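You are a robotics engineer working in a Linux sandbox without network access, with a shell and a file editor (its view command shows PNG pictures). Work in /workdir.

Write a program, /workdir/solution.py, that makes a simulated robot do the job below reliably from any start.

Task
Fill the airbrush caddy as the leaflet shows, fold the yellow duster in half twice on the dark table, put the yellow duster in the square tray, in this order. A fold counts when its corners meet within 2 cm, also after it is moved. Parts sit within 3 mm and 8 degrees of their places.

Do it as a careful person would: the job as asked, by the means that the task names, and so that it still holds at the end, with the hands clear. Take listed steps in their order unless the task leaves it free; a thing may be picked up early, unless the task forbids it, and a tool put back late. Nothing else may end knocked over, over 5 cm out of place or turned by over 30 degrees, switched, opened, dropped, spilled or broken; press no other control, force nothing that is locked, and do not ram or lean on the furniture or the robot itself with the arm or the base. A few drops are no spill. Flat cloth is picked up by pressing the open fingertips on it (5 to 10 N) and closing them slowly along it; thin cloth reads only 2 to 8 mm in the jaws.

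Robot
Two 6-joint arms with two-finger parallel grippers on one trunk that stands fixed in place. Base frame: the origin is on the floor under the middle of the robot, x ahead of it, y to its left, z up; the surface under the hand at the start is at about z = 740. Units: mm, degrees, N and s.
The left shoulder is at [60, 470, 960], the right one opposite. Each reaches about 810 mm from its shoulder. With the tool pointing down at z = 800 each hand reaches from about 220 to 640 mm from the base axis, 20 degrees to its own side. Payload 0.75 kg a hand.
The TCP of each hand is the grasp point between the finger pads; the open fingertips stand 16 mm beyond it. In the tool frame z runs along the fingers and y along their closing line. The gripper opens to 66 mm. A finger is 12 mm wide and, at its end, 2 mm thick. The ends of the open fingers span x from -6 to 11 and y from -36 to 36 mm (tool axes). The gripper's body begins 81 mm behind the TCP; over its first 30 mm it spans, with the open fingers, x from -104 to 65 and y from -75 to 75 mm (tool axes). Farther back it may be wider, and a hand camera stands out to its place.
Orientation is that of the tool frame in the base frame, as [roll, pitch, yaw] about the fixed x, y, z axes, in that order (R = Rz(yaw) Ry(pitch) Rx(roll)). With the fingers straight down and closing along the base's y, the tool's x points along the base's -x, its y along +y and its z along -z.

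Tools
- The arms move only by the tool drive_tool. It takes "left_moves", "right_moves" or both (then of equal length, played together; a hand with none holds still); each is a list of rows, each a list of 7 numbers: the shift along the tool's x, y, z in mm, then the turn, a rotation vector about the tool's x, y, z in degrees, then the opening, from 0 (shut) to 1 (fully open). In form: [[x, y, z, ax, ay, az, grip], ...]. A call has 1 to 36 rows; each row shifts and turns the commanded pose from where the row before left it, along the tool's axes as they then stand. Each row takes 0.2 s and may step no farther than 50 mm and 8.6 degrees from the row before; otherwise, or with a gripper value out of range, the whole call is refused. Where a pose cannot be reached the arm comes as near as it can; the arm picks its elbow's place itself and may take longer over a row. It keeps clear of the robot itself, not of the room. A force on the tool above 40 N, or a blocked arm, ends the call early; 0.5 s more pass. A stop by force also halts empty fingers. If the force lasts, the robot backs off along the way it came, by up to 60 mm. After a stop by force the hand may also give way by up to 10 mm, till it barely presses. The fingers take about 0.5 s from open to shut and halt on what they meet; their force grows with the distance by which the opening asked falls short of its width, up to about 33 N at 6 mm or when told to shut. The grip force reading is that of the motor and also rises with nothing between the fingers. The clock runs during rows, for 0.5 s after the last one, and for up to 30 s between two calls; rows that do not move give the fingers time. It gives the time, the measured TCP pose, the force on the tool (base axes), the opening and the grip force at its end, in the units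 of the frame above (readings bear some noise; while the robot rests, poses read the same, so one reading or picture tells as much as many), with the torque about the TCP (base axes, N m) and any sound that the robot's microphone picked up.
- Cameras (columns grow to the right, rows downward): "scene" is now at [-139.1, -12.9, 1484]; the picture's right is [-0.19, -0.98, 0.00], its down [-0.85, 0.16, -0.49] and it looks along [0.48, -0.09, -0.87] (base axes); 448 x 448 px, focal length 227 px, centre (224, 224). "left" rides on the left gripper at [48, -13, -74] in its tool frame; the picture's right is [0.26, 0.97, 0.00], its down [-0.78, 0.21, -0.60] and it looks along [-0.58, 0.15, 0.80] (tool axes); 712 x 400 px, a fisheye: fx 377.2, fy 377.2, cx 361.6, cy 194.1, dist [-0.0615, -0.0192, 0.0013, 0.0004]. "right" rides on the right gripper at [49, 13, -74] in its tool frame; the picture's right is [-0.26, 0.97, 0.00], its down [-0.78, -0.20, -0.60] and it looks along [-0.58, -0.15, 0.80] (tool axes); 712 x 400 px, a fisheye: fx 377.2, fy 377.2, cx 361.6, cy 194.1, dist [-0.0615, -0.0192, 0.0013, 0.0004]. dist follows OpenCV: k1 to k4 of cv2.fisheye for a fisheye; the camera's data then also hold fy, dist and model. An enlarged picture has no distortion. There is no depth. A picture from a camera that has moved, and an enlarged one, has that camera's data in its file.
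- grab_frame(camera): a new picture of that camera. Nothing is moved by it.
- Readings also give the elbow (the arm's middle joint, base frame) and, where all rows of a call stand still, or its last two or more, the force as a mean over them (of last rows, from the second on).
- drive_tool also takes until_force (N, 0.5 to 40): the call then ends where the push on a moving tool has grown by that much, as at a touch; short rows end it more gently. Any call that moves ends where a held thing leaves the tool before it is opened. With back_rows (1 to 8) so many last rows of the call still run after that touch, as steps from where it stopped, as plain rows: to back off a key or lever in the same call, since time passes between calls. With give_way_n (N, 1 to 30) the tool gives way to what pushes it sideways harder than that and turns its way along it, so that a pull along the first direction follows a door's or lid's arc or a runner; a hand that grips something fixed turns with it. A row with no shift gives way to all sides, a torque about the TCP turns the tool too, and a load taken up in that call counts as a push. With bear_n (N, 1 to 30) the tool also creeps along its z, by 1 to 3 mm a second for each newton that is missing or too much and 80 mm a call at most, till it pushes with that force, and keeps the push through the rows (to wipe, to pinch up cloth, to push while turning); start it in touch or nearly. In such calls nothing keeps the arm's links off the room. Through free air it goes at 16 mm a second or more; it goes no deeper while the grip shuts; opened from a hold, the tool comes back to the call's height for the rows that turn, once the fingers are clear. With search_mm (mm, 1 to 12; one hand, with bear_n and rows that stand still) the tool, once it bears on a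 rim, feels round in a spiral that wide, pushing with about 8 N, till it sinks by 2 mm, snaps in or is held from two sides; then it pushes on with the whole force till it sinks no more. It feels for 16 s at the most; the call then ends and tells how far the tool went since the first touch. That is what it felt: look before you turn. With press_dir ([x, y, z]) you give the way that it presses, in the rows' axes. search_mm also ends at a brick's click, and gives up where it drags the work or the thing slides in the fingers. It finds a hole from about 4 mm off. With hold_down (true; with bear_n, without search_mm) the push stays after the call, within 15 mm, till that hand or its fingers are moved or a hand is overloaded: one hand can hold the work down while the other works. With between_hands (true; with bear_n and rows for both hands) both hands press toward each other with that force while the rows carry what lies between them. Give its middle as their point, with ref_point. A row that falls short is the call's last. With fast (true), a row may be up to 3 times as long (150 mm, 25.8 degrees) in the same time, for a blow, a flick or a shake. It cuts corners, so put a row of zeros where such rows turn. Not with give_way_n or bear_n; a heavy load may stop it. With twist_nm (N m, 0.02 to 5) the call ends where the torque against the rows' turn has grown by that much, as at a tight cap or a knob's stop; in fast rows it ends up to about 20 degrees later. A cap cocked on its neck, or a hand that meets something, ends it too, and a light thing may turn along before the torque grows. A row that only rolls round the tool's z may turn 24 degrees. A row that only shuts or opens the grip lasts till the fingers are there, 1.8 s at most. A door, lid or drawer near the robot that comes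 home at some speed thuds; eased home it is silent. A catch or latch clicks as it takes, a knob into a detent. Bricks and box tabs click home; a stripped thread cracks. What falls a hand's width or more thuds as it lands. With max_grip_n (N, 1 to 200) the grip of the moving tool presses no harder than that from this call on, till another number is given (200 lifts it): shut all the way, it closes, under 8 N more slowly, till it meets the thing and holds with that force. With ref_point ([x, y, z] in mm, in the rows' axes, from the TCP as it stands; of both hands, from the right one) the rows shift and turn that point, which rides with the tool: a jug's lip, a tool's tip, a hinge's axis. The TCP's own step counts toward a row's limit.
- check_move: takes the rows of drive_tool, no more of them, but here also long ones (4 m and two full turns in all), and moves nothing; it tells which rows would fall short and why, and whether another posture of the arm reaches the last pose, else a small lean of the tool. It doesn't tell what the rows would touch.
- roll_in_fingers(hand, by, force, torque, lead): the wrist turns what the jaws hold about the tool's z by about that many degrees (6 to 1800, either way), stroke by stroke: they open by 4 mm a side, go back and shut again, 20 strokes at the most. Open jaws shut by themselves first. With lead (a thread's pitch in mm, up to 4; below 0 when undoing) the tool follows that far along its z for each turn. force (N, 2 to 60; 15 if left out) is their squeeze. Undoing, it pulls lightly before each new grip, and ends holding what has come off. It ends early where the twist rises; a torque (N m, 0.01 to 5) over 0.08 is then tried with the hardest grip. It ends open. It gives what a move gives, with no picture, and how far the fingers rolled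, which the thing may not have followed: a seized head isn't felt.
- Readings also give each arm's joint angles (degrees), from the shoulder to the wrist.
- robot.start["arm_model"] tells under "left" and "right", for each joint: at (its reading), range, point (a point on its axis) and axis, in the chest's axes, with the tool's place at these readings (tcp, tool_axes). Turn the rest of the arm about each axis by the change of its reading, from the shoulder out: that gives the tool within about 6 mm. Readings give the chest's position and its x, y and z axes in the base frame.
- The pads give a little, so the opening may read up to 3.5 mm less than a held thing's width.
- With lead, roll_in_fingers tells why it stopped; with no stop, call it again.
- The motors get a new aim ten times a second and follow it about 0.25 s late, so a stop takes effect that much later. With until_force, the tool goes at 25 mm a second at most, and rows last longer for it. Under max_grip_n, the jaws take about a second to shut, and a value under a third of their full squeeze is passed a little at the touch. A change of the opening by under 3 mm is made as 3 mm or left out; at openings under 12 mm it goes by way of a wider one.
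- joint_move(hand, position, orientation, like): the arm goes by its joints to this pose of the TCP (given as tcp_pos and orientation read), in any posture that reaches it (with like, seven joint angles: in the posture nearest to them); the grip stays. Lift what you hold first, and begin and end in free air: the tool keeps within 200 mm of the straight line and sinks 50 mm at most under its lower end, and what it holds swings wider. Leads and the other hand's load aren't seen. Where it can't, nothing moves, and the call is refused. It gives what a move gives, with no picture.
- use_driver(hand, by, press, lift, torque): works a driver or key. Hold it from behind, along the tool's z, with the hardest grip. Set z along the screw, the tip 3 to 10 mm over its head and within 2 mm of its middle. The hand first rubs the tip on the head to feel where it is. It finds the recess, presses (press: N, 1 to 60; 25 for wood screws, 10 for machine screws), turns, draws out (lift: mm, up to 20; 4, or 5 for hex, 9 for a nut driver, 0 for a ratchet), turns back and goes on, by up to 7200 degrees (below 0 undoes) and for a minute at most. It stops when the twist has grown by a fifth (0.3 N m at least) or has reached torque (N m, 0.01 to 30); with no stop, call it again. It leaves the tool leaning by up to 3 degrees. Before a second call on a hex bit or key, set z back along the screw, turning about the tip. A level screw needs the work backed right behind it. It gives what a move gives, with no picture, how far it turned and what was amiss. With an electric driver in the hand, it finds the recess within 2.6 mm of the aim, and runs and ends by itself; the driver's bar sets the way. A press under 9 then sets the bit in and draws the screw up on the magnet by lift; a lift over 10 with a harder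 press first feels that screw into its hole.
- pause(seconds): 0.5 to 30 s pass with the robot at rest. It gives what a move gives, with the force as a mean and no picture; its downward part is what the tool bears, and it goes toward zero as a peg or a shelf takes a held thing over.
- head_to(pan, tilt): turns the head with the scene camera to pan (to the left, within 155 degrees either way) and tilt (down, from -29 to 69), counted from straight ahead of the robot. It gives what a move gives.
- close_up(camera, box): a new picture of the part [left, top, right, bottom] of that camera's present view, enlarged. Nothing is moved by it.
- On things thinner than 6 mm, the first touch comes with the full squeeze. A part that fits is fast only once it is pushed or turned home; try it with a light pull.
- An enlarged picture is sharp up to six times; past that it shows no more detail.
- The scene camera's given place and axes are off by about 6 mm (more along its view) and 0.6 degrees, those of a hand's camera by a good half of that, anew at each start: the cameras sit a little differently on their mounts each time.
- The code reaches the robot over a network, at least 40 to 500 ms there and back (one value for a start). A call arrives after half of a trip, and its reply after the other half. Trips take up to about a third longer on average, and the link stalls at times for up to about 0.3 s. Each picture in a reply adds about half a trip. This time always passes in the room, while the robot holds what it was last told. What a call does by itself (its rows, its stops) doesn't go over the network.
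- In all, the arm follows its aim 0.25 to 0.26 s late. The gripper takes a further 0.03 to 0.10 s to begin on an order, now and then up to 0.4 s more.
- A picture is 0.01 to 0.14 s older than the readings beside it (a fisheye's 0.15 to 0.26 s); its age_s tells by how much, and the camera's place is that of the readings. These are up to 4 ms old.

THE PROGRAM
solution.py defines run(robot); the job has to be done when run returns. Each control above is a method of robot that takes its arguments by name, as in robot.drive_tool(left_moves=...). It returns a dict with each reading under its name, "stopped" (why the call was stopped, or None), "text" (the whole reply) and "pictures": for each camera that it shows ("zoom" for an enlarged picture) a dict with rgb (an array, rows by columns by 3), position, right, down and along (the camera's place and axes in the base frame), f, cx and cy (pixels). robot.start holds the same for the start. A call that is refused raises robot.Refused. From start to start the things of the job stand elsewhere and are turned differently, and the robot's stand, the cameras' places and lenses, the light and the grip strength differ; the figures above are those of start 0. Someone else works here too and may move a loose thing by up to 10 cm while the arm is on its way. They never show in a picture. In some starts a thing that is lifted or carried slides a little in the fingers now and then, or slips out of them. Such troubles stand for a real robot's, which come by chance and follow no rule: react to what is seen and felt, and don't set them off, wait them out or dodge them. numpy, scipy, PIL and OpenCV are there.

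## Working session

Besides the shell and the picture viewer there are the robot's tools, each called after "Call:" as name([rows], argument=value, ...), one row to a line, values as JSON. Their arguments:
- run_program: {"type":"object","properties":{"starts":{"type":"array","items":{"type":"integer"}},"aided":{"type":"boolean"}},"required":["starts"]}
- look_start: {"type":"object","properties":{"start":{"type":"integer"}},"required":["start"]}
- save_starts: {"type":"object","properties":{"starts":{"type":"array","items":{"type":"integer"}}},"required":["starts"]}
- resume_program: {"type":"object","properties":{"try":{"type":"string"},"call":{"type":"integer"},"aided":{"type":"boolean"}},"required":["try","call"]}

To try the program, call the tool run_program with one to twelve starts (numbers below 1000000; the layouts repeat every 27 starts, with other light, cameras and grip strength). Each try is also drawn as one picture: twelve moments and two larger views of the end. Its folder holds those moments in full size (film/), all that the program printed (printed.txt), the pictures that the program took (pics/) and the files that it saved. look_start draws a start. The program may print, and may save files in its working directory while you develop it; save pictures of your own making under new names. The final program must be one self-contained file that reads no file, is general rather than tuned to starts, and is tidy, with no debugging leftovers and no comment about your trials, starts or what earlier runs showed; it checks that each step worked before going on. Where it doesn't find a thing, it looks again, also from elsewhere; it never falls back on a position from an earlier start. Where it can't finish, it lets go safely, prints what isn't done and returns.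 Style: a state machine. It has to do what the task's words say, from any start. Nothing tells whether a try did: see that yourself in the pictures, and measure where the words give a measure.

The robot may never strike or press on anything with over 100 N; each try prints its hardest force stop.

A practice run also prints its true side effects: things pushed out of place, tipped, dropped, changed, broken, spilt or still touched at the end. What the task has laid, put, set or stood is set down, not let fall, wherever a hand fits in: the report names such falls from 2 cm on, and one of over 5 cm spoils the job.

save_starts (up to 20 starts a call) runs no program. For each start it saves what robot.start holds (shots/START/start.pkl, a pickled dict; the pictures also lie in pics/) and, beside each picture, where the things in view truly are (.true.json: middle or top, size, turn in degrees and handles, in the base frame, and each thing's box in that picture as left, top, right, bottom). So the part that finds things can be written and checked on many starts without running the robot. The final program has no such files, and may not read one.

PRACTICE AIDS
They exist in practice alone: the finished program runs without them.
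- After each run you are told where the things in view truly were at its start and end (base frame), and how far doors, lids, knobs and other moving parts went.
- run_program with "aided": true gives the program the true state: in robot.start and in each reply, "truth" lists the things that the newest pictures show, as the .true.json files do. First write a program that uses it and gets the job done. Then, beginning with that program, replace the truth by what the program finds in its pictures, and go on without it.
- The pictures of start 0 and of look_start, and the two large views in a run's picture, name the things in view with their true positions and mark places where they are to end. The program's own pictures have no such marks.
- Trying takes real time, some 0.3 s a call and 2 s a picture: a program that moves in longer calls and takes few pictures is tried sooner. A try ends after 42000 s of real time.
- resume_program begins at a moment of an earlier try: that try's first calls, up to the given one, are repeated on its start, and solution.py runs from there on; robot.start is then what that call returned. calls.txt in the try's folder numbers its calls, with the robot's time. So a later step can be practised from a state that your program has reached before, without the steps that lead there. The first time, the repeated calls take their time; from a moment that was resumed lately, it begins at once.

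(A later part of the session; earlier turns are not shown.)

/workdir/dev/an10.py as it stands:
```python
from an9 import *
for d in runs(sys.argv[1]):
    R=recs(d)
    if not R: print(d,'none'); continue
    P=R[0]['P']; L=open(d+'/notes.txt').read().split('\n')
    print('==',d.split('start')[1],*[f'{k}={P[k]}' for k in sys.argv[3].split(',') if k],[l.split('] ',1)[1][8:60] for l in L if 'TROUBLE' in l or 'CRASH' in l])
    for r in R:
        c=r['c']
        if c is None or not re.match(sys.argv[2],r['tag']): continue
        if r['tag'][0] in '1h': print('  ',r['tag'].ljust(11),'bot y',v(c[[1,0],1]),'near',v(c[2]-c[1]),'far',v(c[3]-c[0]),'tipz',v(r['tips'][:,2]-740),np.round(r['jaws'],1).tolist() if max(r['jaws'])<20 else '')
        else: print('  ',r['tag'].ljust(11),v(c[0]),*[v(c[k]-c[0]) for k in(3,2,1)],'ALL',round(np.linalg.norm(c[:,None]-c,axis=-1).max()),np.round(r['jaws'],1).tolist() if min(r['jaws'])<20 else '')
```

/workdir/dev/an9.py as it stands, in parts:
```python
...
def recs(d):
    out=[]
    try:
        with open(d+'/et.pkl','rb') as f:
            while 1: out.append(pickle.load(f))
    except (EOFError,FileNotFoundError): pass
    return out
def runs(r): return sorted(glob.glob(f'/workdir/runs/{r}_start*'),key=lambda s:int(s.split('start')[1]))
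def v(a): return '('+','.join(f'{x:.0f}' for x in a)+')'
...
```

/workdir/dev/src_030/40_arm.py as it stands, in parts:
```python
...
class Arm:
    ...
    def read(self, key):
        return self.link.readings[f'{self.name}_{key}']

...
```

```bash
cd /workdir/dev; python an10.py 030 'half|2 taken|1 opened' inset,flip,push | uniq | cut -c1-150 | head -120; grep -h JUDGED ../runs/030_*/notes.txt | cut -c1-80 | head -30
```

```text
== 2613 inset=32 flip=1 push=0 ['fold_again only one layer is in the fingers', 'fold_again only one layer is in the fingers', 'fold_again only one lay
   1 opened    bot y (-145,-152) near (7,-1,3) far (-2,9,4) tipz (43,41) 
   half        bot y (-145,-152) near (7,-1,3) far (-2,9,4) tipz (300,301) 
   2 taken     (560,-150,741) (-3,9,4) (-242,3,37) (-256,9,0) ALL 256 [66.0, 2.0]
   half        bot y (-142,-149) near (0,-4,1) far (-3,9,5) tipz (300,296) 
   2 taken     (560,-149,741) (-3,8,5) (-241,6,39) (-257,7,0) ALL 257 [66.0, 2.0]
   half        bot y (-143,-149) near (2,-2,2) far (-3,8,5) tipz (301,297) 
   2 taken     (560,-149,741) (-3,8,5) (-243,8,38) (-237,3,0) ALL 246 [66.0, 2.0]
   half        bot y (-146,-149) near (-18,4,5) far (-3,8,5) tipz (300,296) 
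   2 taken     (560,-149,741) (-3,8,5) (-243,17,36) (-235,6,0) ALL 246 [66.0, 2.0]
   half        bot y (-144,-149) near (-22,3,0) far (-3,8,5) tipz (300,296) 
   2 taken     (552,-152,741) (-6,5,6) (-235,41,48) (-230,7,0) ALL 243 [66.0, 3.0]
== 2630 inset=48 flip=1 push=0 ['fold_again only one layer is in the fingers', 'fold_again only one layer is in the fingers', 'fold_again only one lay
   1 opened    bot y (-133,-141) near (10,-2,0) far (-1,9,2) tipz (47,39) 
   half        bot y (-133,-141) near (10,-2,0) far (-1,9,2) tipz (299,304) 
   2 taken     (624,-142,741) (-1,10,2) (-244,20,31) (-257,10,0) ALL 257 [66.0, 1.6]
   half        bot y (-131,-142) near (6,-2,3) far (-2,10,2) tipz (299,298) 
   2 taken     (641,-141,741) (-4,8,2) (-247,7,34) (-258,3,0) ALL 258 [66.0, 1.4]
   half        bot y (-140,-140) near (3,0,3) far (-5,7,2) tipz (300,298) 
   2 taken     (652,-140,741) (-5,7,2) (-248,3,34) (-258,-4,0) ALL 258 [66.0, 1.6]
   half        bot y (-146,-139) near (1,3,3) far (-5,6,2) tipz (300,297) 
   2 taken     (656,-139,741) (-5,6,2) (-254,-6,31) (-259,-17,0) ALL 260 [66.0, 1.9]
   half        bot y (-158,-140) near (-1,5,3) far (-6,6,2) tipz (300,298) 
   2 taken     (655,-139,741) (-7,5,2) (-251,-6,37) (-259,-19,0) ALL 260 [66.0, 1.8]
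== 2672 inset=32 flip=1 push=22 ['fold_again only one layer is in the fingers', 'fold_again only one layer is in the fingers', 'fold_again only one la
   1 opened    bot y (-148,-153) near (5,-6,0) far (-3,-2,2) tipz (45,32) 
   half        bot y (-148,-153) near (5,-6,0) far (-3,-2,2) tipz (303,301) 
   2 taken     (637,-153,741) (-3,-1,3) (-238,4,44) (-258,4,0) ALL 258 [66.1, 1.7]
   half        bot y (-149,-153) near (3,-5,1) far (-3,-1,3) tipz (303,298) 
   2 taken     (639,-153,741) (-3,-1,3) (-227,8,57) (-258,4,0) ALL 258 [66.1, 1.7]
   half        bot y (-151,-153) near (2,-4,1) far (-3,-1,3) tipz (303,297) 
   2 taken     (643,-153,741) (-3,-1,3) (-239,-1,41) (-257,-2,0) ALL 257 [66.1, 2.0]
   half        bot y (-156,-153) near (1,-3,1) far (-3,-1,3) tipz (303,299) 
   2 taken     (647,-152,741) (-3,-2,3) (-239,-4,41) (-256,-6,0) ALL 256 [66.1, 2.0]
   half        bot y (-159,-152) near (-1,0,3) far (-3,-2,3) tipz (303,299) 
   2 taken     (650,-152,741) (-4,-2,3) (-234,-4,48) (-256,-10,0) ALL 256 [66.1, 2.0]
== 2678 inset=48 flip=1 push=22 ['fold_again only one layer is in the fingers', 'fold_again only one layer is in the fingers', 'fold_again only one la
   1 opened    bot y (-135,-140) near (7,-6,0) far (-9,-4,0) tipz (41,47) 
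   half        bot y (-135,-140) near (7,-6,0) far (-9,-4,0) tipz (300,302) 
   2 taken     (633,-142,741) (-8,-4,0) (-249,11,31) (-258,6,0) ALL 258 [65.3, 1.7]
   2 taken     (633,-142,741) (-8,-4,0) (-249,10,31) (-258,6,0) ALL 258 [65.3, 1.7]
   half        bot y (-137,-141) near (2,-6,0) far (-9,-4,0) tipz (300,299) 
   2 taken     (640,-145,741) (-8,-4,0) (-249,16,33) (-258,9,0) ALL 258 [65.3, 1.7]
   2 taken     (640,-145,741) (-8,-4,0) (-249,16,34) (-258,9,0) ALL 258 [65.3, 1.7]
   half        bot y (-136,-145) near (0,-4,3) far (-8,-4,0) tipz (300,298) 
   2 taken     (651,-148,741) (-10,-4,0) (-253,13,31) (-261,9,0) ALL 261 [65.3, 1.7]
   2 taken     (651,-148,741) (-10,-4,0) (-253,13,32) (-261,9,0) ALL 261 [65.3, 1.7]
   half        bot y (-142,-147) near (-1,-4,2) far (-10,-4,0) tipz (300,298) 
   2 taken     (653,-150,741) (-10,-4,0) (-256,18,21) (-258,6,0) ALL 258 [65.3, 1.7]
   2 taken     (653,-150,741) (-10,-4,0) (-256,18,22) (-258,6,0) ALL 258 [65.3, 1.7]
   half        bot y (-145,-149) near (-1,-3,1) far (-11,-5,0) tipz (301,298) 
   2 taken     (659,-149,741) (-9,-5,0) (-247,6,33) (-253,1,0) ALL 253 [65.3, 1.7]
== 2707 inset=32 flip=0 push=0 ['fold_again only one layer is in the fingers', 'fold_again only one layer is in the fingers', 'fold_again only one lay
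   1 opened    bot y (-151,-162) near (8,-5,0) far (2,13,5) tipz (46,26) 
   half        bot y (-151,-162) near (8,-5,0) far (2,13,5) tipz (300,301) 
   2 taken     (575,-163,741) (2,14,5) (-235,14,43) (-257,17,0) ALL 259 [65.8, 2.3]
   half        bot y (-148,-161) near (4,-3,1) far (1,13,5) tipz (299,296) 
   2 taken     (583,-162,741) (2,13,5) (-242,14,39) (-255,12,0) ALL 257 [65.8, 1.8]
   half        bot y (-152,-161) near (2,2,3) far (0,12,5) tipz (300,298) 
   2 taken     (593,-161,741) (0,12,5) (-238,13,45) (-255,8,0) ALL 255 [65.8, 1.8]
   2 taken     (593,-161,741) (0,12,5) (-238,13,46) (-255,8,0) ALL 255 [65.8, 1.8]
   half        bot y (-153,-161) near (0,5,3) far (-1,11,5) tipz (300,295) 
   2 taken     (598,-160,741) (-2,11,6) (-235,13,49) (-254,8,0) ALL 254 [65.8, 1.8]
   half        bot y (-154,-159) near (-2,6,3) far (-3,11,5) tipz (300,297) 
   2 taken     (608,-161,741) (-3,10,5) (-245,14,39) (-257,7,0) ALL 257 [65.8, 2.1]
== 2735 inset=48 flip=0 push=0 ['fold_again only one layer is in the fingers', 'fold_again only one layer is in the fingers', 'fold_again only one lay
   1 opened    bot y (-89,-85) near (7,4,2) far (-5,11,2) tipz (44,42) 
   half        bot y (-89,-85) near (7,4,2) far (-5,11,2) tipz (300,304) 
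   2 taken     (643,-88,741) (-5,11,2) (-242,14,45) (-245,5,42) ALL 249 [65.9, 2.3]
   half        bot y (-90,-89) near (3,10,3) far (-6,12,2) tipz (301,299) 
   2 taken     (650,-89,741) (-6,12,2) (-239,26,48) (-248,15,30) ALL 250 [65.9, 2.7]
   half        bot y (-91,-88) near (0,15,1) far (-8,12,2) tipz (301,299) 
   2 taken     (656,-86,741) (-8,11,2) (-238,19,52) (-249,3,35) ALL 251 [65.9, 2.3]
   half        bot y (-97,-86) near (-1,14,1) far (-9,11,2) tipz (301,299) 
   2 taken     (657,-84,741) (-9,11,2) (-243,10,44) (-252,8,18) ALL 253 [65.9, 2.3]
   half        bot y (-100,-84) near (-2,15,0) far (-9,11,2) tipz (301,299) 
   2 taken     (654,-84,741) (-9,11,2) (-239,7,47) (-250,7,20) ALL 251 [65.9, 2.5]
== 2766 inset=32 flip=1 push=0 ['fold_again only one layer is in the fingers', 'fold_again only one layer is in the fingers', 'fold_again only one lay
   1 opened    bot y (-145,-150) near (8,0,2) far (1,15,4) tipz (42,39) 
   half        bot y (-145,-150) near (8,0,2) far (1,15,4) tipz (300,300) 
   2 taken     (569,-148,741) (1,15,4) (-236,0,44) (-249,1,34) ALL 252 [65.9, 1.9]
   half        bot y (-151,-149) near (6,-1,1) far (0,15,4) tipz (300,296) 
   2 taken     (577,-152,741) (-1,15,4) (-238,-3,41) (-240,1,46) ALL 244 [65.9, 2.6]
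   half        bot y (-155,-153) near (6,-1,1) far (0,15,4) tipz (300,296) 
   2 taken     (571,-152,741) (-1,15,5) (-230,-4,47) (-233,-1,50) ALL 238 [65.9, 2.2]
   half        bot y (-162,-152) near (4,2,2) far (-1,15,4) tipz (300,296) 
   2 taken     (580,-150,741) (-2,14,5) (-231,-7,52) (-238,-10,50) ALL 243 [65.9, 2.6]
   half        bot y (-172,-150) near (3,4,2) far (-2,15,4) tipz (300,297) 
   2 taken     (574,-150,741) (-2,15,4) (-230,-10,51) (-233,-15,51) ALL 239 [65.9, 2.6]
== 2797 inset=48 flip=1 push=0 ['fold_again only one layer is in the fingers', 'fold_again only one layer is in the fingers', 'fold_again only one lay
   1 opened    bot y (-156,-154) near (0,-8,0) far (-8,-10,0) tipz (50,35) 
   half        bot y (-156,-154) near (0,-8,0) far (-8,-10,0) tipz (303,300) 
   2 taken     (587,-155,741) (-7,-10,0) (-254,16,35) (-257,-1,0) ALL 257 [65.9, 2.3]
   half        bot y (-159,-154) near (-3,2,0) far (-10,-11,0) tipz (303,296) 
   2 taken     (594,-160,741) (-12,-11,0) (-245,13,58) (-239,5,50) ALL 252 [65.9, 2.5]
   half        bot y (-161,-161) near (-6,6,2) far (-12,-10,0) tipz (304,296) 
   2 taken     (599,-159,741) (-16,-13,0) (-252,14,50) (-251,10,24) ALL 257 [65.9, 2.3]
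   half        bot y (-170,-159) near (-11,13,0) far (-16,-13,0) tipz (304,297) 
   2 taken     (608,-157,741) (-17,-14,0) (-234,3,67) (-239,-13,48) ALL 244 [65.9, 2.3]
   half        bot y (-173,-158) near (-13,15,0) far (-17,-13,0) tipz (304,295) 
   2 taken     (610,-157,741) (-18,-14,0) (-251,6,50) (-244,-6,43) ALL 256 [65.9, 2.7]
   2 taken     (610,-157,741) (-18,-14,0) (-251,6,51) (-244,-6,43) ALL 256 [65.9, 2.7]
== 2818 inset=32 flip=1 push=22 ['fold_again only one layer is in the fingers', 'fold_again only one layer is in the fingers', 'fold_again only one la
   1 opened    bot y (-141,-160) near (8,3,2) far (0,10,4) tipz (44,39) 
   half        bot y (-141,-160) near (8,3,2) far (0,10,4) tipz (299,304) 
   2 taken     (628,-162,741) (0,11,4) (-243,29,35) (-258,22,0) ALL 259 [65.9, 1.9]
   half        bot y (-142,-160) near (5,5,4) far (-1,10,5) tipz (299,298) 
   2 taken     (635,-159,741) (-2,10,5) (-243,13,34) (-257,12,0) ALL 257 [65.9, 1.9]
   half        bot y (-149,-156) near (3,4,3) far (-3,10,5) tipz (299,297) 
   2 taken     (634,-156,741) (-4,9,5) (-239,11,42) (-257,9,0) ALL 257 [65.9, 2.2]
   half        bot y (-149,-156) near (1,5,3) far (-4,9,5) tipz (299,298) 
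   2 taken     (626,-145,741) (-12,6,5) (-237,19,34) (-258,2,0) ALL 258 [65.9, 1.9]
   half        bot y (-150,-145) near (-1,16,1) far (-12,6,5) tipz (299,296) 
   2 taken     (631,-145,741) (-12,6,5) (-240,20,44) (-244,-10,0) ALL 245 [65.9, 1.5]
== 2854 inset=48 flip=1 push=22 ['fold_again only one layer is in the fingers', 'fold_again only one layer is in the fingers', 'fold_again only one la
   1 opened    bot y (-161,-154) near (3,-8,0) far (-6,-10,0) tipz (40,34) 
   half        bot y (-161,-154) near (3,-8,0) far (-6,-10,0) tipz (299,304) 
   2 taken     (648,-155,741) (-5,-8,0) (-254,11,25) (-259,-5,0) ALL 259 [65.8, 1.5]
   half        bot y (-161,-155) near (0,-5,1) far (-6,-9,0) tipz (298,298) 
   2 taken     (651,-156,741) (-7,-10,0) (-256,20,23) (-258,-4,0) ALL 258 [65.8, 1.8]
[135 277s] JUDGED 0.067678116 -294.52
[165 319s] JUDGED 0.2510832 -294.31
[194 360s] JUDGED 0.073875666 -294.61
[224 402s] JUDGED 0.19352181 -294.41
[254 444s] JUDGED 0.2682195 -293.4
[176 416s] JUDGED 0.0017982315 -296.04
[206 468s] JUDGED 0.021389976 -296.8
[238 523s] JUDGED 0.014961575 -297.0
[270 578s] JUDGED 0.01030338 -297.08
[301 632s] JUDGED 0.07584328 -297.08
[137 314s] JUDGED 0.3666268 -298.51
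[165 359s] JUDGED 0.24722777 -299.01
[193 404s] JUDGED 0.118171714 -298.91
[221 449s] JUDGED 0.14977728 -299.01
[249 494s] JUDGED 0.16651793 -299.01
[148 285s] JUDGED 0.0 -298.81
[178 327s] JUDGED 0.04760018 -299.19
[208 369s] JUDGED 0.044908967 -299.39
[236 409s] JUDGED 0.009013979 -299.46
[266 451s] JUDGED 0.10877837 -299.56
[147 313s] JUDGED 0.071521945 -293.13
[175 353s] JUDGED 0.16944546 -293.51
[205 395s] JUDGED 0.18069693 -293.81
[233 435s] JUDGED 0.17932259 -292.81
[262 476s] JUDGED 0.11306359 -293.91
[174 360s] JUDGED 0.0046751243 -257.36
[203 406s] JUDGED 0.015554154 -270.15
[233 454s] JUDGED 0.029579507 -265.34
[261 498s] JUDGED 0.038178734 -282.44
[290 544s] JUDGED 0.029725602 -280.54
```

```bash
cd /workdir/dev; for r in 2613 2735 2766 2678; do grep -h " press \| closed \| tilts \|edge right\|JUDGED" ../runs/030_start$r/notes.txt | sed -n '5,16p' | cut -c1-170; echo; done; ls ../runs/030_start2613/ov | grep _c_ | head -40; cat ov.py
```

```text
[80 186s] press [-0.61  1.08 -2.14 -1.1   0.6   9.3 ] [-0.83 -0.95 -1.99  2.3   2.6  11.2 ]
[81 190s] closed [-6.32 -1.25 -1.34  0.6  -1.8   4.5   2.5  19.7 ] [-3.04  0.62 -0.94  1.1   2.4   6.5   2.5  11.6 ]
[123 262s] edge right [-2.03  0.64  0.  ]
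[127 266s] tilts 4.55 9.45 [ 55.  34. 103.   2.  35. 145.  57.  34. 105. -16.  29. 160.]
[128 268s] press [-0.97 -1.35 -2.02  2.4   1.7  12.3 ]
[129 272s] closed [-6.89 -0.18 -0.48 -2.9  -1.9   6.    2.   30.5 ]
[135 277s] JUDGED 0.067678116 -294.52
[153 304s] edge right [-3.1   0.01  0.  ]
[157 308s] tilts 4.55 9.45 [ 54.  34. 103.   3.  36. 142.  56.  34. 105. -14.  29. 157.]
[158 310s] press [-1.22 -2.   -2.14 -1.1   0.4  12.8 ]
[159 314s] closed [-4.32  2.36 -1.13  3.    4.5   5.3   4.5   9.2 ]
[165 319s] JUDGED 0.2510832 -294.31

[118 256s] tilts 1.96 0.0 [ 43.  39.  96.  21.  32. -71.  41.  40.  93.  20.  34. -71.]
[118 256s] tilts 1.96 0.0 [ 52.  54.  63.  -6.  66. 144.  51.  56.  59.  -5.  68. 143.]
[119 258s] press [-0.21  0.1  -1.08  1.3  -1.5  10.7 ] [-0.73 -1.14 -0.87  1.4   2.   12.2 ]
[120 262s] closed [-2.48 -2.94 -0.02  3.   -4.    4.4   2.1  32.7 ] [-4.61  1.83 -0.03  1.2   3.1   8.1   2.1  32.5 ]
[162 344s] edge right [-2.93  0.98  0.  ]
[166 348s] tilts 4.55 9.45 [ 53.  48.  74.   0.  49. 138.  54.  47.  78. -11.  41. 146.]
[167 350s] press [ 0.22  0.49 -0.69  1.4   1.3  11.7 ]
[168 354s] closed [-4.97  3.94  0.72 -0.7   1.7   6.7   2.3  33.1 ]
[174 360s] JUDGED 0.0046751243 -257.36
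[192 391s] edge right [2.06 1.07 0.  ]
[195 394s] tilts 4.55 9.45 [ 51.  49.  73.   1.  50. 136.  53.  48.  76. -10.  41. 144.]
[196 396s] press [ 0.52 -0.75 -0.52 -2.   -4.7  11.8 ]

[91 210s] tilts 1.96 0.0 [ 57.  35. 100.  -7.  47. 151.  56.  36.  98.  -7.  48. 150.]
[92 212s] press [-0.98  1.51 -1.41  0.9   0.3  13.5 ] [ 0.04 -0.76 -0.66 -0.9   0.2  13.2 ]
[93 215s] closed [-4.66 -0.19 -0.57  1.9  -4.7   3.5   2.2  33.3 ] [-4.26  2.68  0.16  2.2   4.2   5.8   2.6  13.5 ]
[133 289s] edge right [-2.99  3.61  0.  ]
[135 292s] tilts 4.55 9.45 [ 57.  34. 102.  -1.  34. 144.  59.  34. 104. -18.  28. 159.]
[136 294s] press [-0.95 -0.21 -0.48  0.8   3.4  13.3 ]
[137 297s] closed [-18.91   2.35   0.27  -7.6   -5.6   11.1    7.    11.9 ]
[143 303s] JUDGED 0.027478818 -264.45
[161 331s] edge right [-0.04  3.62  0.  ]
[164 335s] tilts 4.55 9.45 [ 56.  34. 103.   0.  34. 141.  58.  34. 105. -16.  27. 156.]
[165 337s] press [ 1.27 -1.89 -0.65  0.    0.4  12.6 ]
[166 340s] closed [-4.79  1.14  0.35 -0.5   0.6  10.3   6.4  11.3 ]

[92 191s] tilts 1.96 0.0 [ 47.  46.  78.  -2.  59. 144.  46.  48.  75.  -2.  60. 143.]
[93 193s] press [ 0.32  0.92 -1.51  5.8  -3.2  12.  ] [-0.43 -0.65 -0.86  0.8   1.6  14.6 ]
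[94 196s] closed [-3.7  -1.82 -0.21  5.   -5.8   3.5   2.6  11.9 ] [-5.2   1.63  0.25 -1.    0.7   7.2   2.3  33.7 ]
[136 270s] edge right [-2.06  0.66  0.  ]
[140 274s] tilts 4.55 9.45 [ 49.  40.  90.   4.  42. 141.  50.  40.  93. -10.  34. 152.]
[141 276s] press [ 0.06 -0.26 -0.81 -0.3   1.3  10.8 ]
[142 280s] closed [-5.13  2.67  0.3  -1.6  -0.4   7.4   2.   16.9 ]
[148 285s] JUDGED 0.0 -298.81
[166 312s] edge right [-5.06  2.98  0.  ]
[170 316s] tilts 4.55 9.45 [ 47.  41.  88.   5.  43. 138.  49.  41.  91.  -8.  34. 148.]
[171 318s] press [-1.02 -2.03 -0.7  -0.5  -3.1  13.6 ]
[172 322s] closed [-5.74  4.7   0.26  0.4   4.2   8.1   2.   23.  ]

049_014_c_flat.jpg
074_025_c_1_edge.jpg
075_026_c_1_edge.jpg
079_027_c_1_before.jpg
083_028_c_1_held.jpg
084_029_c_1_held.jpg
088_030_c_1_turned.jpg
090_031_c_1_half_down.jpg
091_032_c_1_corner.jpg
091_033_c_1_corner.jpg
093_034_c_1_corner.jpg
094_035_c_1_corner.jpg
098_036_c_1_at_66.jpg
100_037_c_1_at_40.jpg
101_038_c_1_seen_at_40.jpg
105_039_c_1_laid.jpg
106_040_c_1_laid.jpg
109_041_c_1_opened.jpg
110_042_c_1_opened.jpg
121_044_c_half.jpg
123_045_c_2_edge.jpg
127_046_c_2_before.jpg
131_047_c_2_held.jpg
133_048_c_2_under.jpg
134_049_c_2_taken.jpg
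135_050_c_2_taken.jpg
139_051_c_2_opened.jpg
151_053_c_half.jpg
153_054_c_2_edge.jpg
157_055_c_2_before.jpg
161_056_c_2_held.jpg
163_057_c_2_under.jpg
164_058_c_2_taken.jpg
165_059_c_2_taken.jpg
169_060_c_2_opened.jpg
181_062_c_half.jpg
183_063_c_2_edge.jpg
186_064_c_2_before.jpg
190_065_c_2_held.jpg
192_066_c_2_under.jpg
import sys,glob,cv2,numpy as np
# usage: ov.py size run:pattern ...
size=int(sys.argv[1]); ims=[]
for a in sys.argv[2:]:
    r,pats=a.split(':')
    for p in pats.split(','):
        for f in sorted(glob.glob(f'/workdir/runs/{r}/ov/*{p}*.jpg')): ims.append(cv2.resize(cv2.imread(f),(size,size),interpolation=cv2.INTER_AREA))
cols=min(len(ims),2000//size); ims+=[ims[0]*0]*(-len(ims)%cols)
cv2.imwrite('/workdir/dev/a.png',np.vstack([np.hstack(ims[i:i+cols]) for i in range(0,len(ims),cols)]))
```

```bash
cd /workdir/dev; python ov.py 400 030_start2613:_045_c,_046_c,_047_c,_048_c,_049_c  030_start2678:14?_*c_2_before,14?_*c_2_held,14?_*c_2_under,14?_*2_taken 030_start2766:13[3-9]_*c_2_before,13?_*c_2_held,14?_*c_2_under,14?_*2_taken; python -c "
import cv2; print(cv2.imread('a.png').shape)"
```

```text
(1200, 2000, 3)
```

View /workdir/dev/a.png

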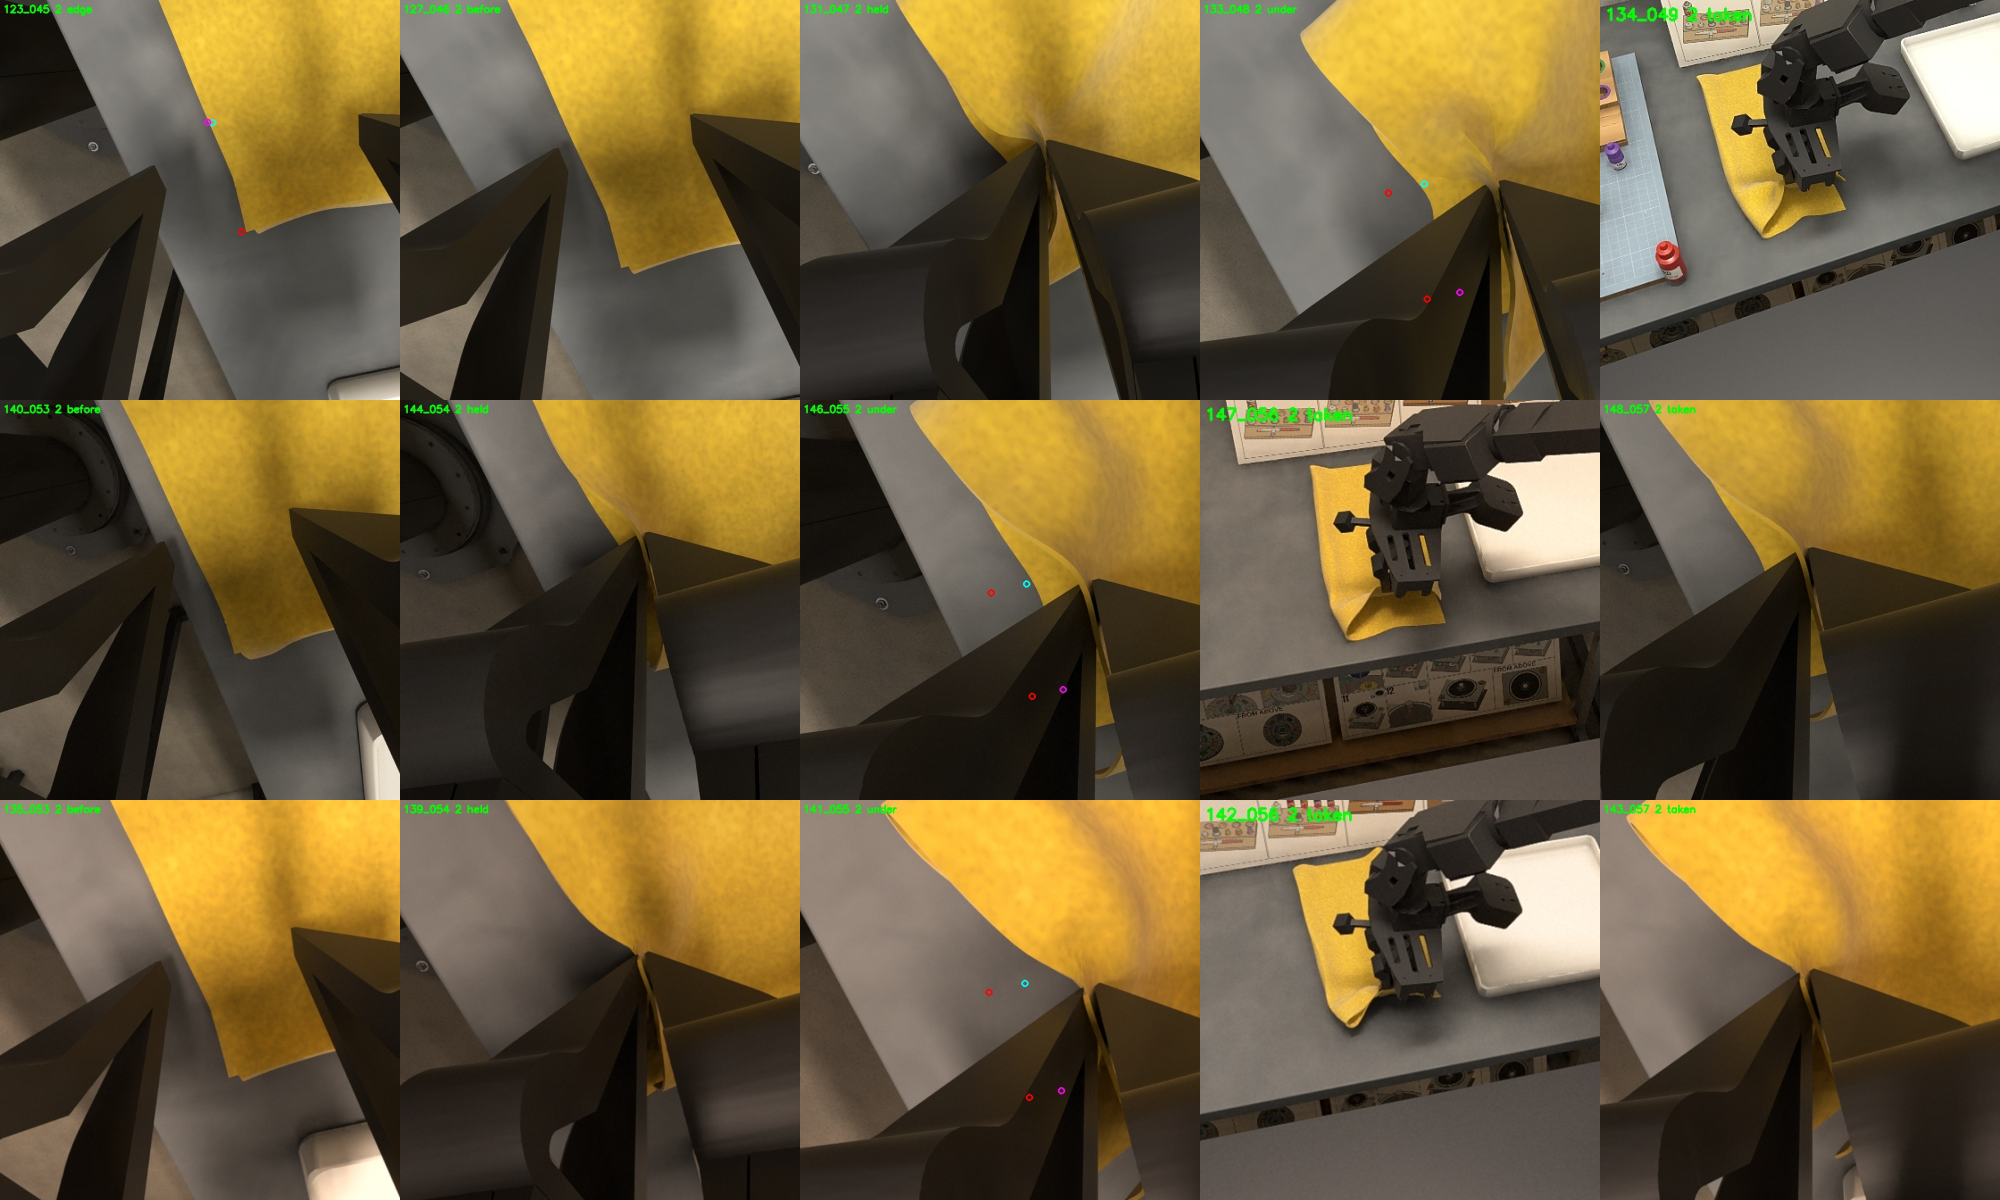

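```bash
cd /workdir/dev; cat an9.py; cat > an14.py <<'EOF'
from an9 import *
num=lambda l:[float(x) for x in re.findall(r'-?\d+\.?\d*(?:e-?\d+)?',l.split('] ',1)[1])]
for d in runs(sys.argv[1]):
    R=recs(d); L=open(d+'/notes.txt').read().split('\n')
    i0=next((i for i,l in enumerate(L) if 'WALL half' in l),None)
    if i0 is None: continue
    pr=[num(l) for l in L[i0:] if ' press ' in l]; cl=[num(l) for l in L[i0:] if ' closed ' in l]
    B=[r for r in R if r['tag']=='2 before']; H=[r for r in R if r['tag']=='2 held']; T=[r for r in R if r['tag']=='2 taken'][::2]
    for p,c,b,h,t in zip(pr,cl,B,H,T):
        p=p[-6:]; c=c[-8:]; e=b['extra']['edges'][-1]
        print(d[-4:], 'OK ' if t['c'][1,2]>746 else '-- ', 'c2-c1',v(b['c'][2]-b['c'][1]),'edge-c1',v((e-b['c'][1])[:2]),'press',p[2],p[5],'closed',c[0],c[2],c[3],c[5],'jaw',c[6],c[7],'held c1',v(h['c'][1]-b['c'][1]),'c2',v(h['c'][2]-b['c'][2]),'c0',v(h['c'][0]-b['c'][0]),t['jaws'][1])
EOF
python an14.py 030
```

```text
import pickle,glob,sys,re,numpy as np
np.set_printoptions(linewidth=200,suppress=True,precision=0)
def recs(d):
    out=[]
    try:
        with open(d+'/et.pkl','rb') as f:
            while 1: out.append(pickle.load(f))
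    except (EOFError,FileNotFoundError): pass
    return out
def runs(r): return sorted(glob.glob(f'/workdir/runs/{r}_start*'),key=lambda s:int(s.split('start')[1]))
def v(a): return '('+','.join(f'{x:.0f}' for x in a)+')'
if __name__=='__main__':
  for d in runs(sys.argv[1]):
    R=recs(d); P=R[0]['P']; print('==',d.split('start')[1],*[f'{k}={P[k]}' for k in sys.argv[3].split(',')]); L=open(d+'/notes.txt').read().split('\n')
    print('   ',[l.split('] ',1)[1][:70] for l in L if 'TROUBLE' in l or 'STOPPED' in l and 'held' not in l or 'not seen' in l or 'CRASH' in l])
    for r in R:
        c=r['c']
        if c is None or not re.match(sys.argv[2],r['tag']): continue
        if r['tag'][0] in '1h': print('  ',r['tag'].ljust(9),'near',v(c[2]-c[1]),'far',v(c[3]-c[0]),' c2-tip',v(c[2]-r['tips'][0]),v(c[3]-r['tips'][1]),np.round(r['jaws'],1).tolist())
        else: print('  ',r['tag'].ljust(9),v(c[0]),*[v(c[k]-c[0]) for k in(3,2,1)],'ALL',round(np.linalg.norm(c[:,None]-c,axis=-1).max()),np.round(r['jaws'],1).tolist())
2613 --  c2-c1 (7,-1,3) edge-c1 (-1,59) press -2.02 12.3 closed -6.89 -0.48 -2.9 6.0 jaw 2.0 30.5 held c1 (9,5,0) c2 (3,4,7) c0 (5,2,0) 2.0
2613 --  c2-c1 (0,-4,1) edge-c1 (-2,55) press -2.14 12.8 closed -4.32 -1.13 3.0 5.3 jaw 4.5 9.2 held c1 (2,1,0) c2 (3,7,4) c0 (1,0,0) 2.0
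2613 --  c2-c1 (2,-2,2) edge-c1 (-1,57) press -2.07 12.1 closed -5.69 -1.01 -1.1 6.7 jaw 2.5 31.3 held c1 (27,-2,0) c2 (1,9,4) c0 (0,0,0) 2.0
2613 --  c2-c1 (-18,4,5) edge-c1 (-16,60) press -2.11 10.5 closed -1.53 -0.55 1.7 6.9 jaw 2.0 30.6 held c1 (6,3,0) c2 (3,15,-5) c0 (0,0,0) 2.0
2613 --  c2-c1 (-22,3,0) edge-c1 (-14,61) press -1.86 11.0 closed -4.61 -1.15 0.2 8.2 jaw 3.5 9.7 held c1 (-4,-1,0) c2 (-1,31,14) c0 (-8,-3,0) 3.0
2630 --  c2-c1 (10,-2,0) edge-c1 (1,62) press -1.0 13.5 closed -7.0 0.39 1.0 4.9 jaw 1.8 32.9 held c1 (13,1,0) c2 (7,12,5) c0 (9,-1,0) 1.6
2630 --  c2-c1 (6,-2,3) edge-c1 (-1,61) press -0.95 14.0 closed -1.03 0.55 2.4 7.2 jaw 1.6 33.5 held c1 (18,-7,0) c2 (14,1,3) c0 (17,1,0) 1.4
2630 --  c2-c1 (3,0,3) edge-c1 (-3,61) press -0.14 13.4 closed -4.57 0.77 0.0 10.0 jaw 1.7 33.2 held c1 (15,-4,0) c2 (12,6,2) c0 (11,0,0) 1.6
2630 --  c2-c1 (1,3,3) edge-c1 (-5,65) press -1.08 12.5 closed -7.26 0.12 1.0 15.6 jaw 2.2 9.0 held c1 (13,-7,0) c2 (11,-2,2) c0 (11,-1,0) 1.9
2630 --  c2-c1 (-1,5,3) edge-c1 (-9,62) press 0.06 13.1 closed -3.73 -0.04 1.1 8.4 jaw 4.9 7.0 held c1 (11,0,0) c2 (8,11,-1) c0 (11,1,0) 1.8
2672 --  c2-c1 (5,-6,0) edge-c1 (-1,59) press -0.68 10.8 closed -3.34 0.58 -0.1 6.7 jaw 1.7 22.9 held c1 (6,5,11) c2 (3,9,11) c0 (3,0,0) 1.7
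2672 --  c2-c1 (3,-5,1) edge-c1 (-2,56) press -0.92 14.3 closed -3.42 0.16 2.6 6.1 jaw 1.7 33.4 held c1 (3,0,0) c2 (6,12,24) c0 (2,0,0) 1.7
2672 --  c2-c1 (2,-4,1) edge-c1 (-1,58) press -0.69 13.3 closed -4.72 0.54 0.9 9.2 jaw 2.8 12.2 held c1 (8,1,9) c2 (5,3,9) c0 (4,0,0) 2.0
2672 --  c2-c1 (1,-3,1) edge-c1 (-4,60) press -0.52 11.3 closed -5.22 0.26 -0.7 8.5 jaw 3.4 12.8 held c1 (6,-2,0) c2 (4,10,4) c0 (4,1,0) 2.0
2672 --  c2-c1 (-1,0,3) edge-c1 (-6,62) press -0.82 10.1 closed -4.95 0.4 0.4 8.2 jaw 2.2 15.3 held c1 (3,-2,0) c2 (4,8,9) c0 (3,0,0) 2.0
2678 --  c2-c1 (7,-6,0) edge-c1 (-0,60) press -0.81 10.8 closed -5.13 0.3 -1.6 7.4 jaw 2.0 16.9 held c1 (15,2,8) c2 (9,7,8) c0 (11,-2,0) 1.7
2678 --  c2-c1 (2,-6,0) edge-c1 (-0,59) press -0.7 13.6 closed -5.74 0.26 0.4 8.1 jaw 2.0 23.0 held c1 (10,1,0) c2 (9,16,2) c0 (7,-4,0) 1.7
2678 --  c2-c1 (0,-4,3) edge-c1 (-1,59) press -0.74 13.3 closed -5.0 -0.11 1.9 7.7 jaw 4.6 6.0 held c1 (10,-2,0) c2 (9,6,-1) c0 (11,-4,0) 1.7
2678 --  c2-c1 (-1,-4,2) edge-c1 (-3,58) press -0.63 14.0 closed -3.6 0.25 1.8 7.4 jaw 4.3 5.2 held c1 (14,-2,0) c2 (14,3,-1) c0 (11,-3,0) 1.7
2678 --  c2-c1 (-1,-3,1) edge-c1 (-3,61) press -0.77 12.8 closed -0.78 0.51 1.9 10.9 jaw 1.7 33.0 held c1 (14,-3,0) c2 (12,7,2) c0 (7,0,0) 1.7
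2707 --  c2-c1 (8,-5,0) edge-c1 (-0,62) press -1.66 12.4 closed -4.41 -0.05 1.0 5.6 jaw 2.3 14.4 held c1 (7,6,0) c2 (5,9,18) c0 (3,-1,0) 2.3
2707 --  c2-c1 (4,-3,1) edge-c1 (4,57) press -1.73 13.0 closed -1.91 0.46 3.8 5.7 jaw 1.8 32.3 held c1 (15,-2,0) c2 (12,4,8) c0 (10,-1,0) 1.8
2707 --  c2-c1 (2,2,3) edge-c1 (1,61) press -1.64 12.4 closed -0.32 1.46 3.6 5.8 jaw 1.8 32.1 held c1 (15,-1,0) c2 (15,2,16) c0 (12,0,0) 1.8
2707 --  c2-c1 (0,5,3) edge-c1 (1,62) press -1.61 14.5 closed -4.0 0.16 2.4 8.5 jaw 2.1 13.3 held c1 (11,1,0) c2 (11,2,16) c0 (6,1,0) 1.8
2707 --  c2-c1 (-2,6,3) edge-c1 (-2,68) press -1.47 10.0 closed -2.54 0.11 0.9 8.6 jaw 3.7 20.5 held c1 (11,1,0) c2 (11,2,7) c0 (11,-2,0) 2.1
2735 OK  c2-c1 (7,4,2) edge-c1 (-3,66) press -0.69 11.7 closed -4.97 0.72 -0.7 6.7 jaw 2.3 33.1 held c1 (10,8,13) c2 (5,15,15) c0 (8,-3,0) 2.3
2735 OK  c2-c1 (3,10,3) edge-c1 (3,63) press -0.52 11.8 closed -4.18 0.68 -0.1 8.4 jaw 2.7 11.4 held c1 (13,10,4) c2 (12,16,14) c0 (8,0,0) 2.7
2735 OK  c2-c1 (0,15,1) edge-c1 (1,63) press -0.43 13.6 closed -6.14 0.45 -2.3 9.9 jaw 2.9 19.8 held c1 (8,10,0) c2 (11,11,18) c0 (5,1,0) 2.3
2735 OK  c2-c1 (-1,14,1) edge-c1 (-4,64) press -0.52 11.3 closed -3.66 0.57 1.4 9.9 jaw 2.5 33.0 held c1 (4,14,0) c2 (7,15,5) c0 (1,1,0) 2.3
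2735 OK  c2-c1 (-2,15,0) edge-c1 (-6,61) press -0.34 12.0 closed -5.64 0.47 0.3 9.5 jaw 3.1 16.1 held c1 (0,14,0) c2 (5,14,7) c0 (-2,0,0) 2.5
2766 OK  c2-c1 (8,0,2) edge-c1 (-2,63) press -0.48 13.3 closed -18.91 0.27 -7.6 11.1 jaw 7.0 11.9 held c1 (9,-2,13) c2 (6,2,11) c0 (7,2,0) 1.9
2766 OK  c2-c1 (6,-1,1) edge-c1 (0,63) press -0.65 12.6 closed -4.79 0.35 -0.5 10.3 jaw 6.4 11.3 held c1 (15,2,20) c2 (13,-1,15) c0 (12,-3,0) 2.6
2766 OK  c2-c1 (6,-1,1) edge-c1 (-3,64) press -0.29 10.9 closed -4.94 0.08 3.0 6.9 jaw 2.6 17.9 held c1 (10,2,26) c2 (7,0,22) c0 (1,1,0) 2.2
2766 OK  c2-c1 (4,2,2) edge-c1 (-4,65) press -0.75 13.1 closed -2.91 2.82 3.5 5.5 jaw 3.8 32.8 held c1 (13,2,28) c2 (13,2,26) c0 (9,2,0) 2.6
2766 OK  c2-c1 (3,4,2) edge-c1 (-8,65) press -0.83 13.3 closed -4.38 0.33 2.5 4.4 jaw 2.6 22.3 held c1 (8,6,27) c2 (8,7,26) c0 (0,0,0) 2.6
2797 --  c2-c1 (0,-8,0) edge-c1 (-6,59) press -1.53 13.3 closed -3.33 -0.31 3.1 5.2 jaw 2.7 33.4 held c1 (9,0,0) c2 (5,26,2) c0 (5,-1,0) 2.3
2797 OK  c2-c1 (-3,2,0) edge-c1 (-3,65) press -1.53 13.9 closed -3.48 -0.3 1.2 7.9 jaw 2.7 12.1 held c1 (14,5,24) c2 (9,11,28) c0 (9,-6,0) 2.5
2797 OK  c2-c1 (-6,6,2) edge-c1 (-4,65) press -1.55 9.3 closed -2.41 -0.71 2.9 7.6 jaw 2.3 33.2 held c1 (9,1,15) c2 (6,10,17) c0 (7,2,0) 2.3
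2797 OK  c2-c1 (-11,13,0) edge-c1 (-7,63) press -1.73 11.3 closed -3.58 -0.33 1.2 10.3 jaw 2.3 33.2 held c1 (13,1,21) c2 (24,5,42) c0 (9,1,0) 2.3
2797 OK  c2-c1 (-13,15,0) edge-c1 (-8,63) press -1.73 13.2 closed -2.55 -0.72 2.1 7.3 jaw 2.7 13.2 held c1 (10,10,17) c2 (13,8,20) c0 (7,1,0) 2.7
2818 --  c2-c1 (8,3,2) edge-c1 (1,62) press -1.53 12.9 closed -8.97 -0.8 -3.5 5.2 jaw 6.7 4.7 held c1 (11,2,0) c2 (9,6,7) c0 (9,-2,0) 1.9
2818 --  c2-c1 (5,5,4) edge-c1 (4,59) press -1.26 13.9 closed -4.7 -0.01 2.8 8.3 jaw 2.2 28.7 held c1 (12,-4,0) c2 (10,-2,0) c0 (8,0,0) 1.9
2818 --  c2-c1 (3,4,3) edge-c1 (-1,64) press -0.57 10.7 closed -4.63 -0.76 3.1 5.5 jaw 3.0 22.0 held c1 (6,2,0) c2 (5,5,3) c0 (3,0,0) 2.2
2818 --  c2-c1 (1,5,3) edge-c1 (-1,65) press -1.73 13.9 closed -0.31 -0.03 3.2 6.4 jaw 1.9 29.7 held c1 (2,5,0) c2 (-3,22,-3) c0 (-8,11,0) 1.9
2818 --  c2-c1 (-1,16,1) edge-c1 (5,58) press -1.66 12.9 closed 0.23 0.02 1.1 8.9 jaw 1.9 29.3 held c1 (24,-4,0) c2 (12,12,10) c0 (5,0,0) 1.5
2854 --  c2-c1 (3,-8,0) edge-c1 (-7,61) press -0.9 14.7 closed -5.28 0.38 3.4 6.0 jaw 1.8 33.0 held c1 (9,1,0) c2 (6,19,2) c0 (8,-1,0) 1.5
2854 --  c2-c1 (0,-5,1) edge-c1 (-8,65) press -0.79 15.9 closed -6.54 -0.0 1.6 7.9 jaw 4.8 7.0 held c1 (6,1,0) c2 (2,18,1) c0 (3,-1,0) 1.8
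2854 --  c2-c1 (-4,16,1) edge-c1 (-8,71) press -0.87 13.2 closed -4.71 0.12 2.4 5.5 jaw 2.0 32.6 held c1 (9,-2,0) c2 (7,3,0) c0 (4,0,0) 1.8
2854 --  c2-c1 (-6,16,0) edge-c1 (-9,72) press -0.74 12.8 closed -5.56 -0.06 4.0 5.6 jaw 2.4 24.9 held c1 (4,-1,0) c2 (3,4,3) c0 (1,0,0) 1.8
2854 --  c2-c1 (-7,15,1) edge-c1 (-11,74) press -0.86 12.6 closed -5.4 0.19 2.7 7.5 jaw 4.2 6.0 held c1 (2,1,0) c2 (2,7,0) c0 (-2,0,0) 1.8
2887 OK  c2-c1 (5,1,2) edge-c1 (-3,64) press -1.19 14.7 closed -3.71 0.2 3.2 5.2 jaw 2.5 22.5 held c1 (10,13,7) c2 (4,22,17) c0 (6,2,0) 2.2
2887 --  c2-c1 (-2,8,4) edge-c1 (-2,64) press -1.26 13.6 closed -5.08 -0.03 1.1 9.8 jaw 8.4 17.5 held c1 (11,-3,0) c2 (10,2,9) c0 (11,-1,0) 8.4
2887 --  c2-c1 (-6,11,5) edge-c1 (-9,66) press -0.79 14.1 closed -13.7 -0.14 -5.1 8.5 jaw 8.3 22.4 held c1 (11,1,0) c2 (10,7,8) c0 (10,2,0) 7.7
2887 --  c2-c1 (-9,13,5) edge-c1 (-11,64) press -1.22 10.7 closed -4.18 0.29 0.4 9.0 jaw 2.4 7.0 held c1 (11,0,0) c2 (11,6,11) c0 (11,1,0) 2.4
2887 --  c2-c1 (-12,17,3) edge-c1 (-11,64) press -1.24 11.5 closed -2.06 0.34 3.5 9.3 jaw 2.9 9.7 held c1 (14,-11,0) c2 (14,1,7) c0 (12,4,0) 2.0
2907 --  c2-c1 (6,-1,0) edge-c1 (-0,65) press -0.74 12.6 closed -8.11 0.47 -2.9 5.8 jaw 2.0 29.2 held c1 (13,-3,0) c2 (8,17,9) c0 (10,2,0) 1.6
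2907 --  c2-c1 (0,14,1) edge-c1 (-1,63) press -0.6 12.2 closed -5.87 1.09 1.5 9.4 jaw 2.4 12.6 held c1 (12,0,0) c2 (8,5,0) c0 (6,2,0) 2.0
2907 --  c2-c1 (-1,4,4) edge-c1 (-4,65) press -0.53 17.2 closed -2.24 1.18 2.2 6.3 jaw 2.0 29.2 held c1 (13,-8,0) c2 (8,11,5) c0 (9,2,0) 1.6
2907 --  c2-c1 (-3,10,3) edge-c1 (-7,64) press -0.08 13.9 closed -3.7 0.77 1.3 7.5 jaw 2.8 29.3 held c1 (16,-3,0) c2 (11,8,7) c0 (5,-1,0) 1.6
2907 --  c2-c1 (-6,10,5) edge-c1 (-11,64) press -0.64 14.5 closed -4.73 1.05 1.8 6.1 jaw 1.6 28.8 held c1 (7,-5,0) c2 (6,6,16) c0 (0,0,0) 1.6
```

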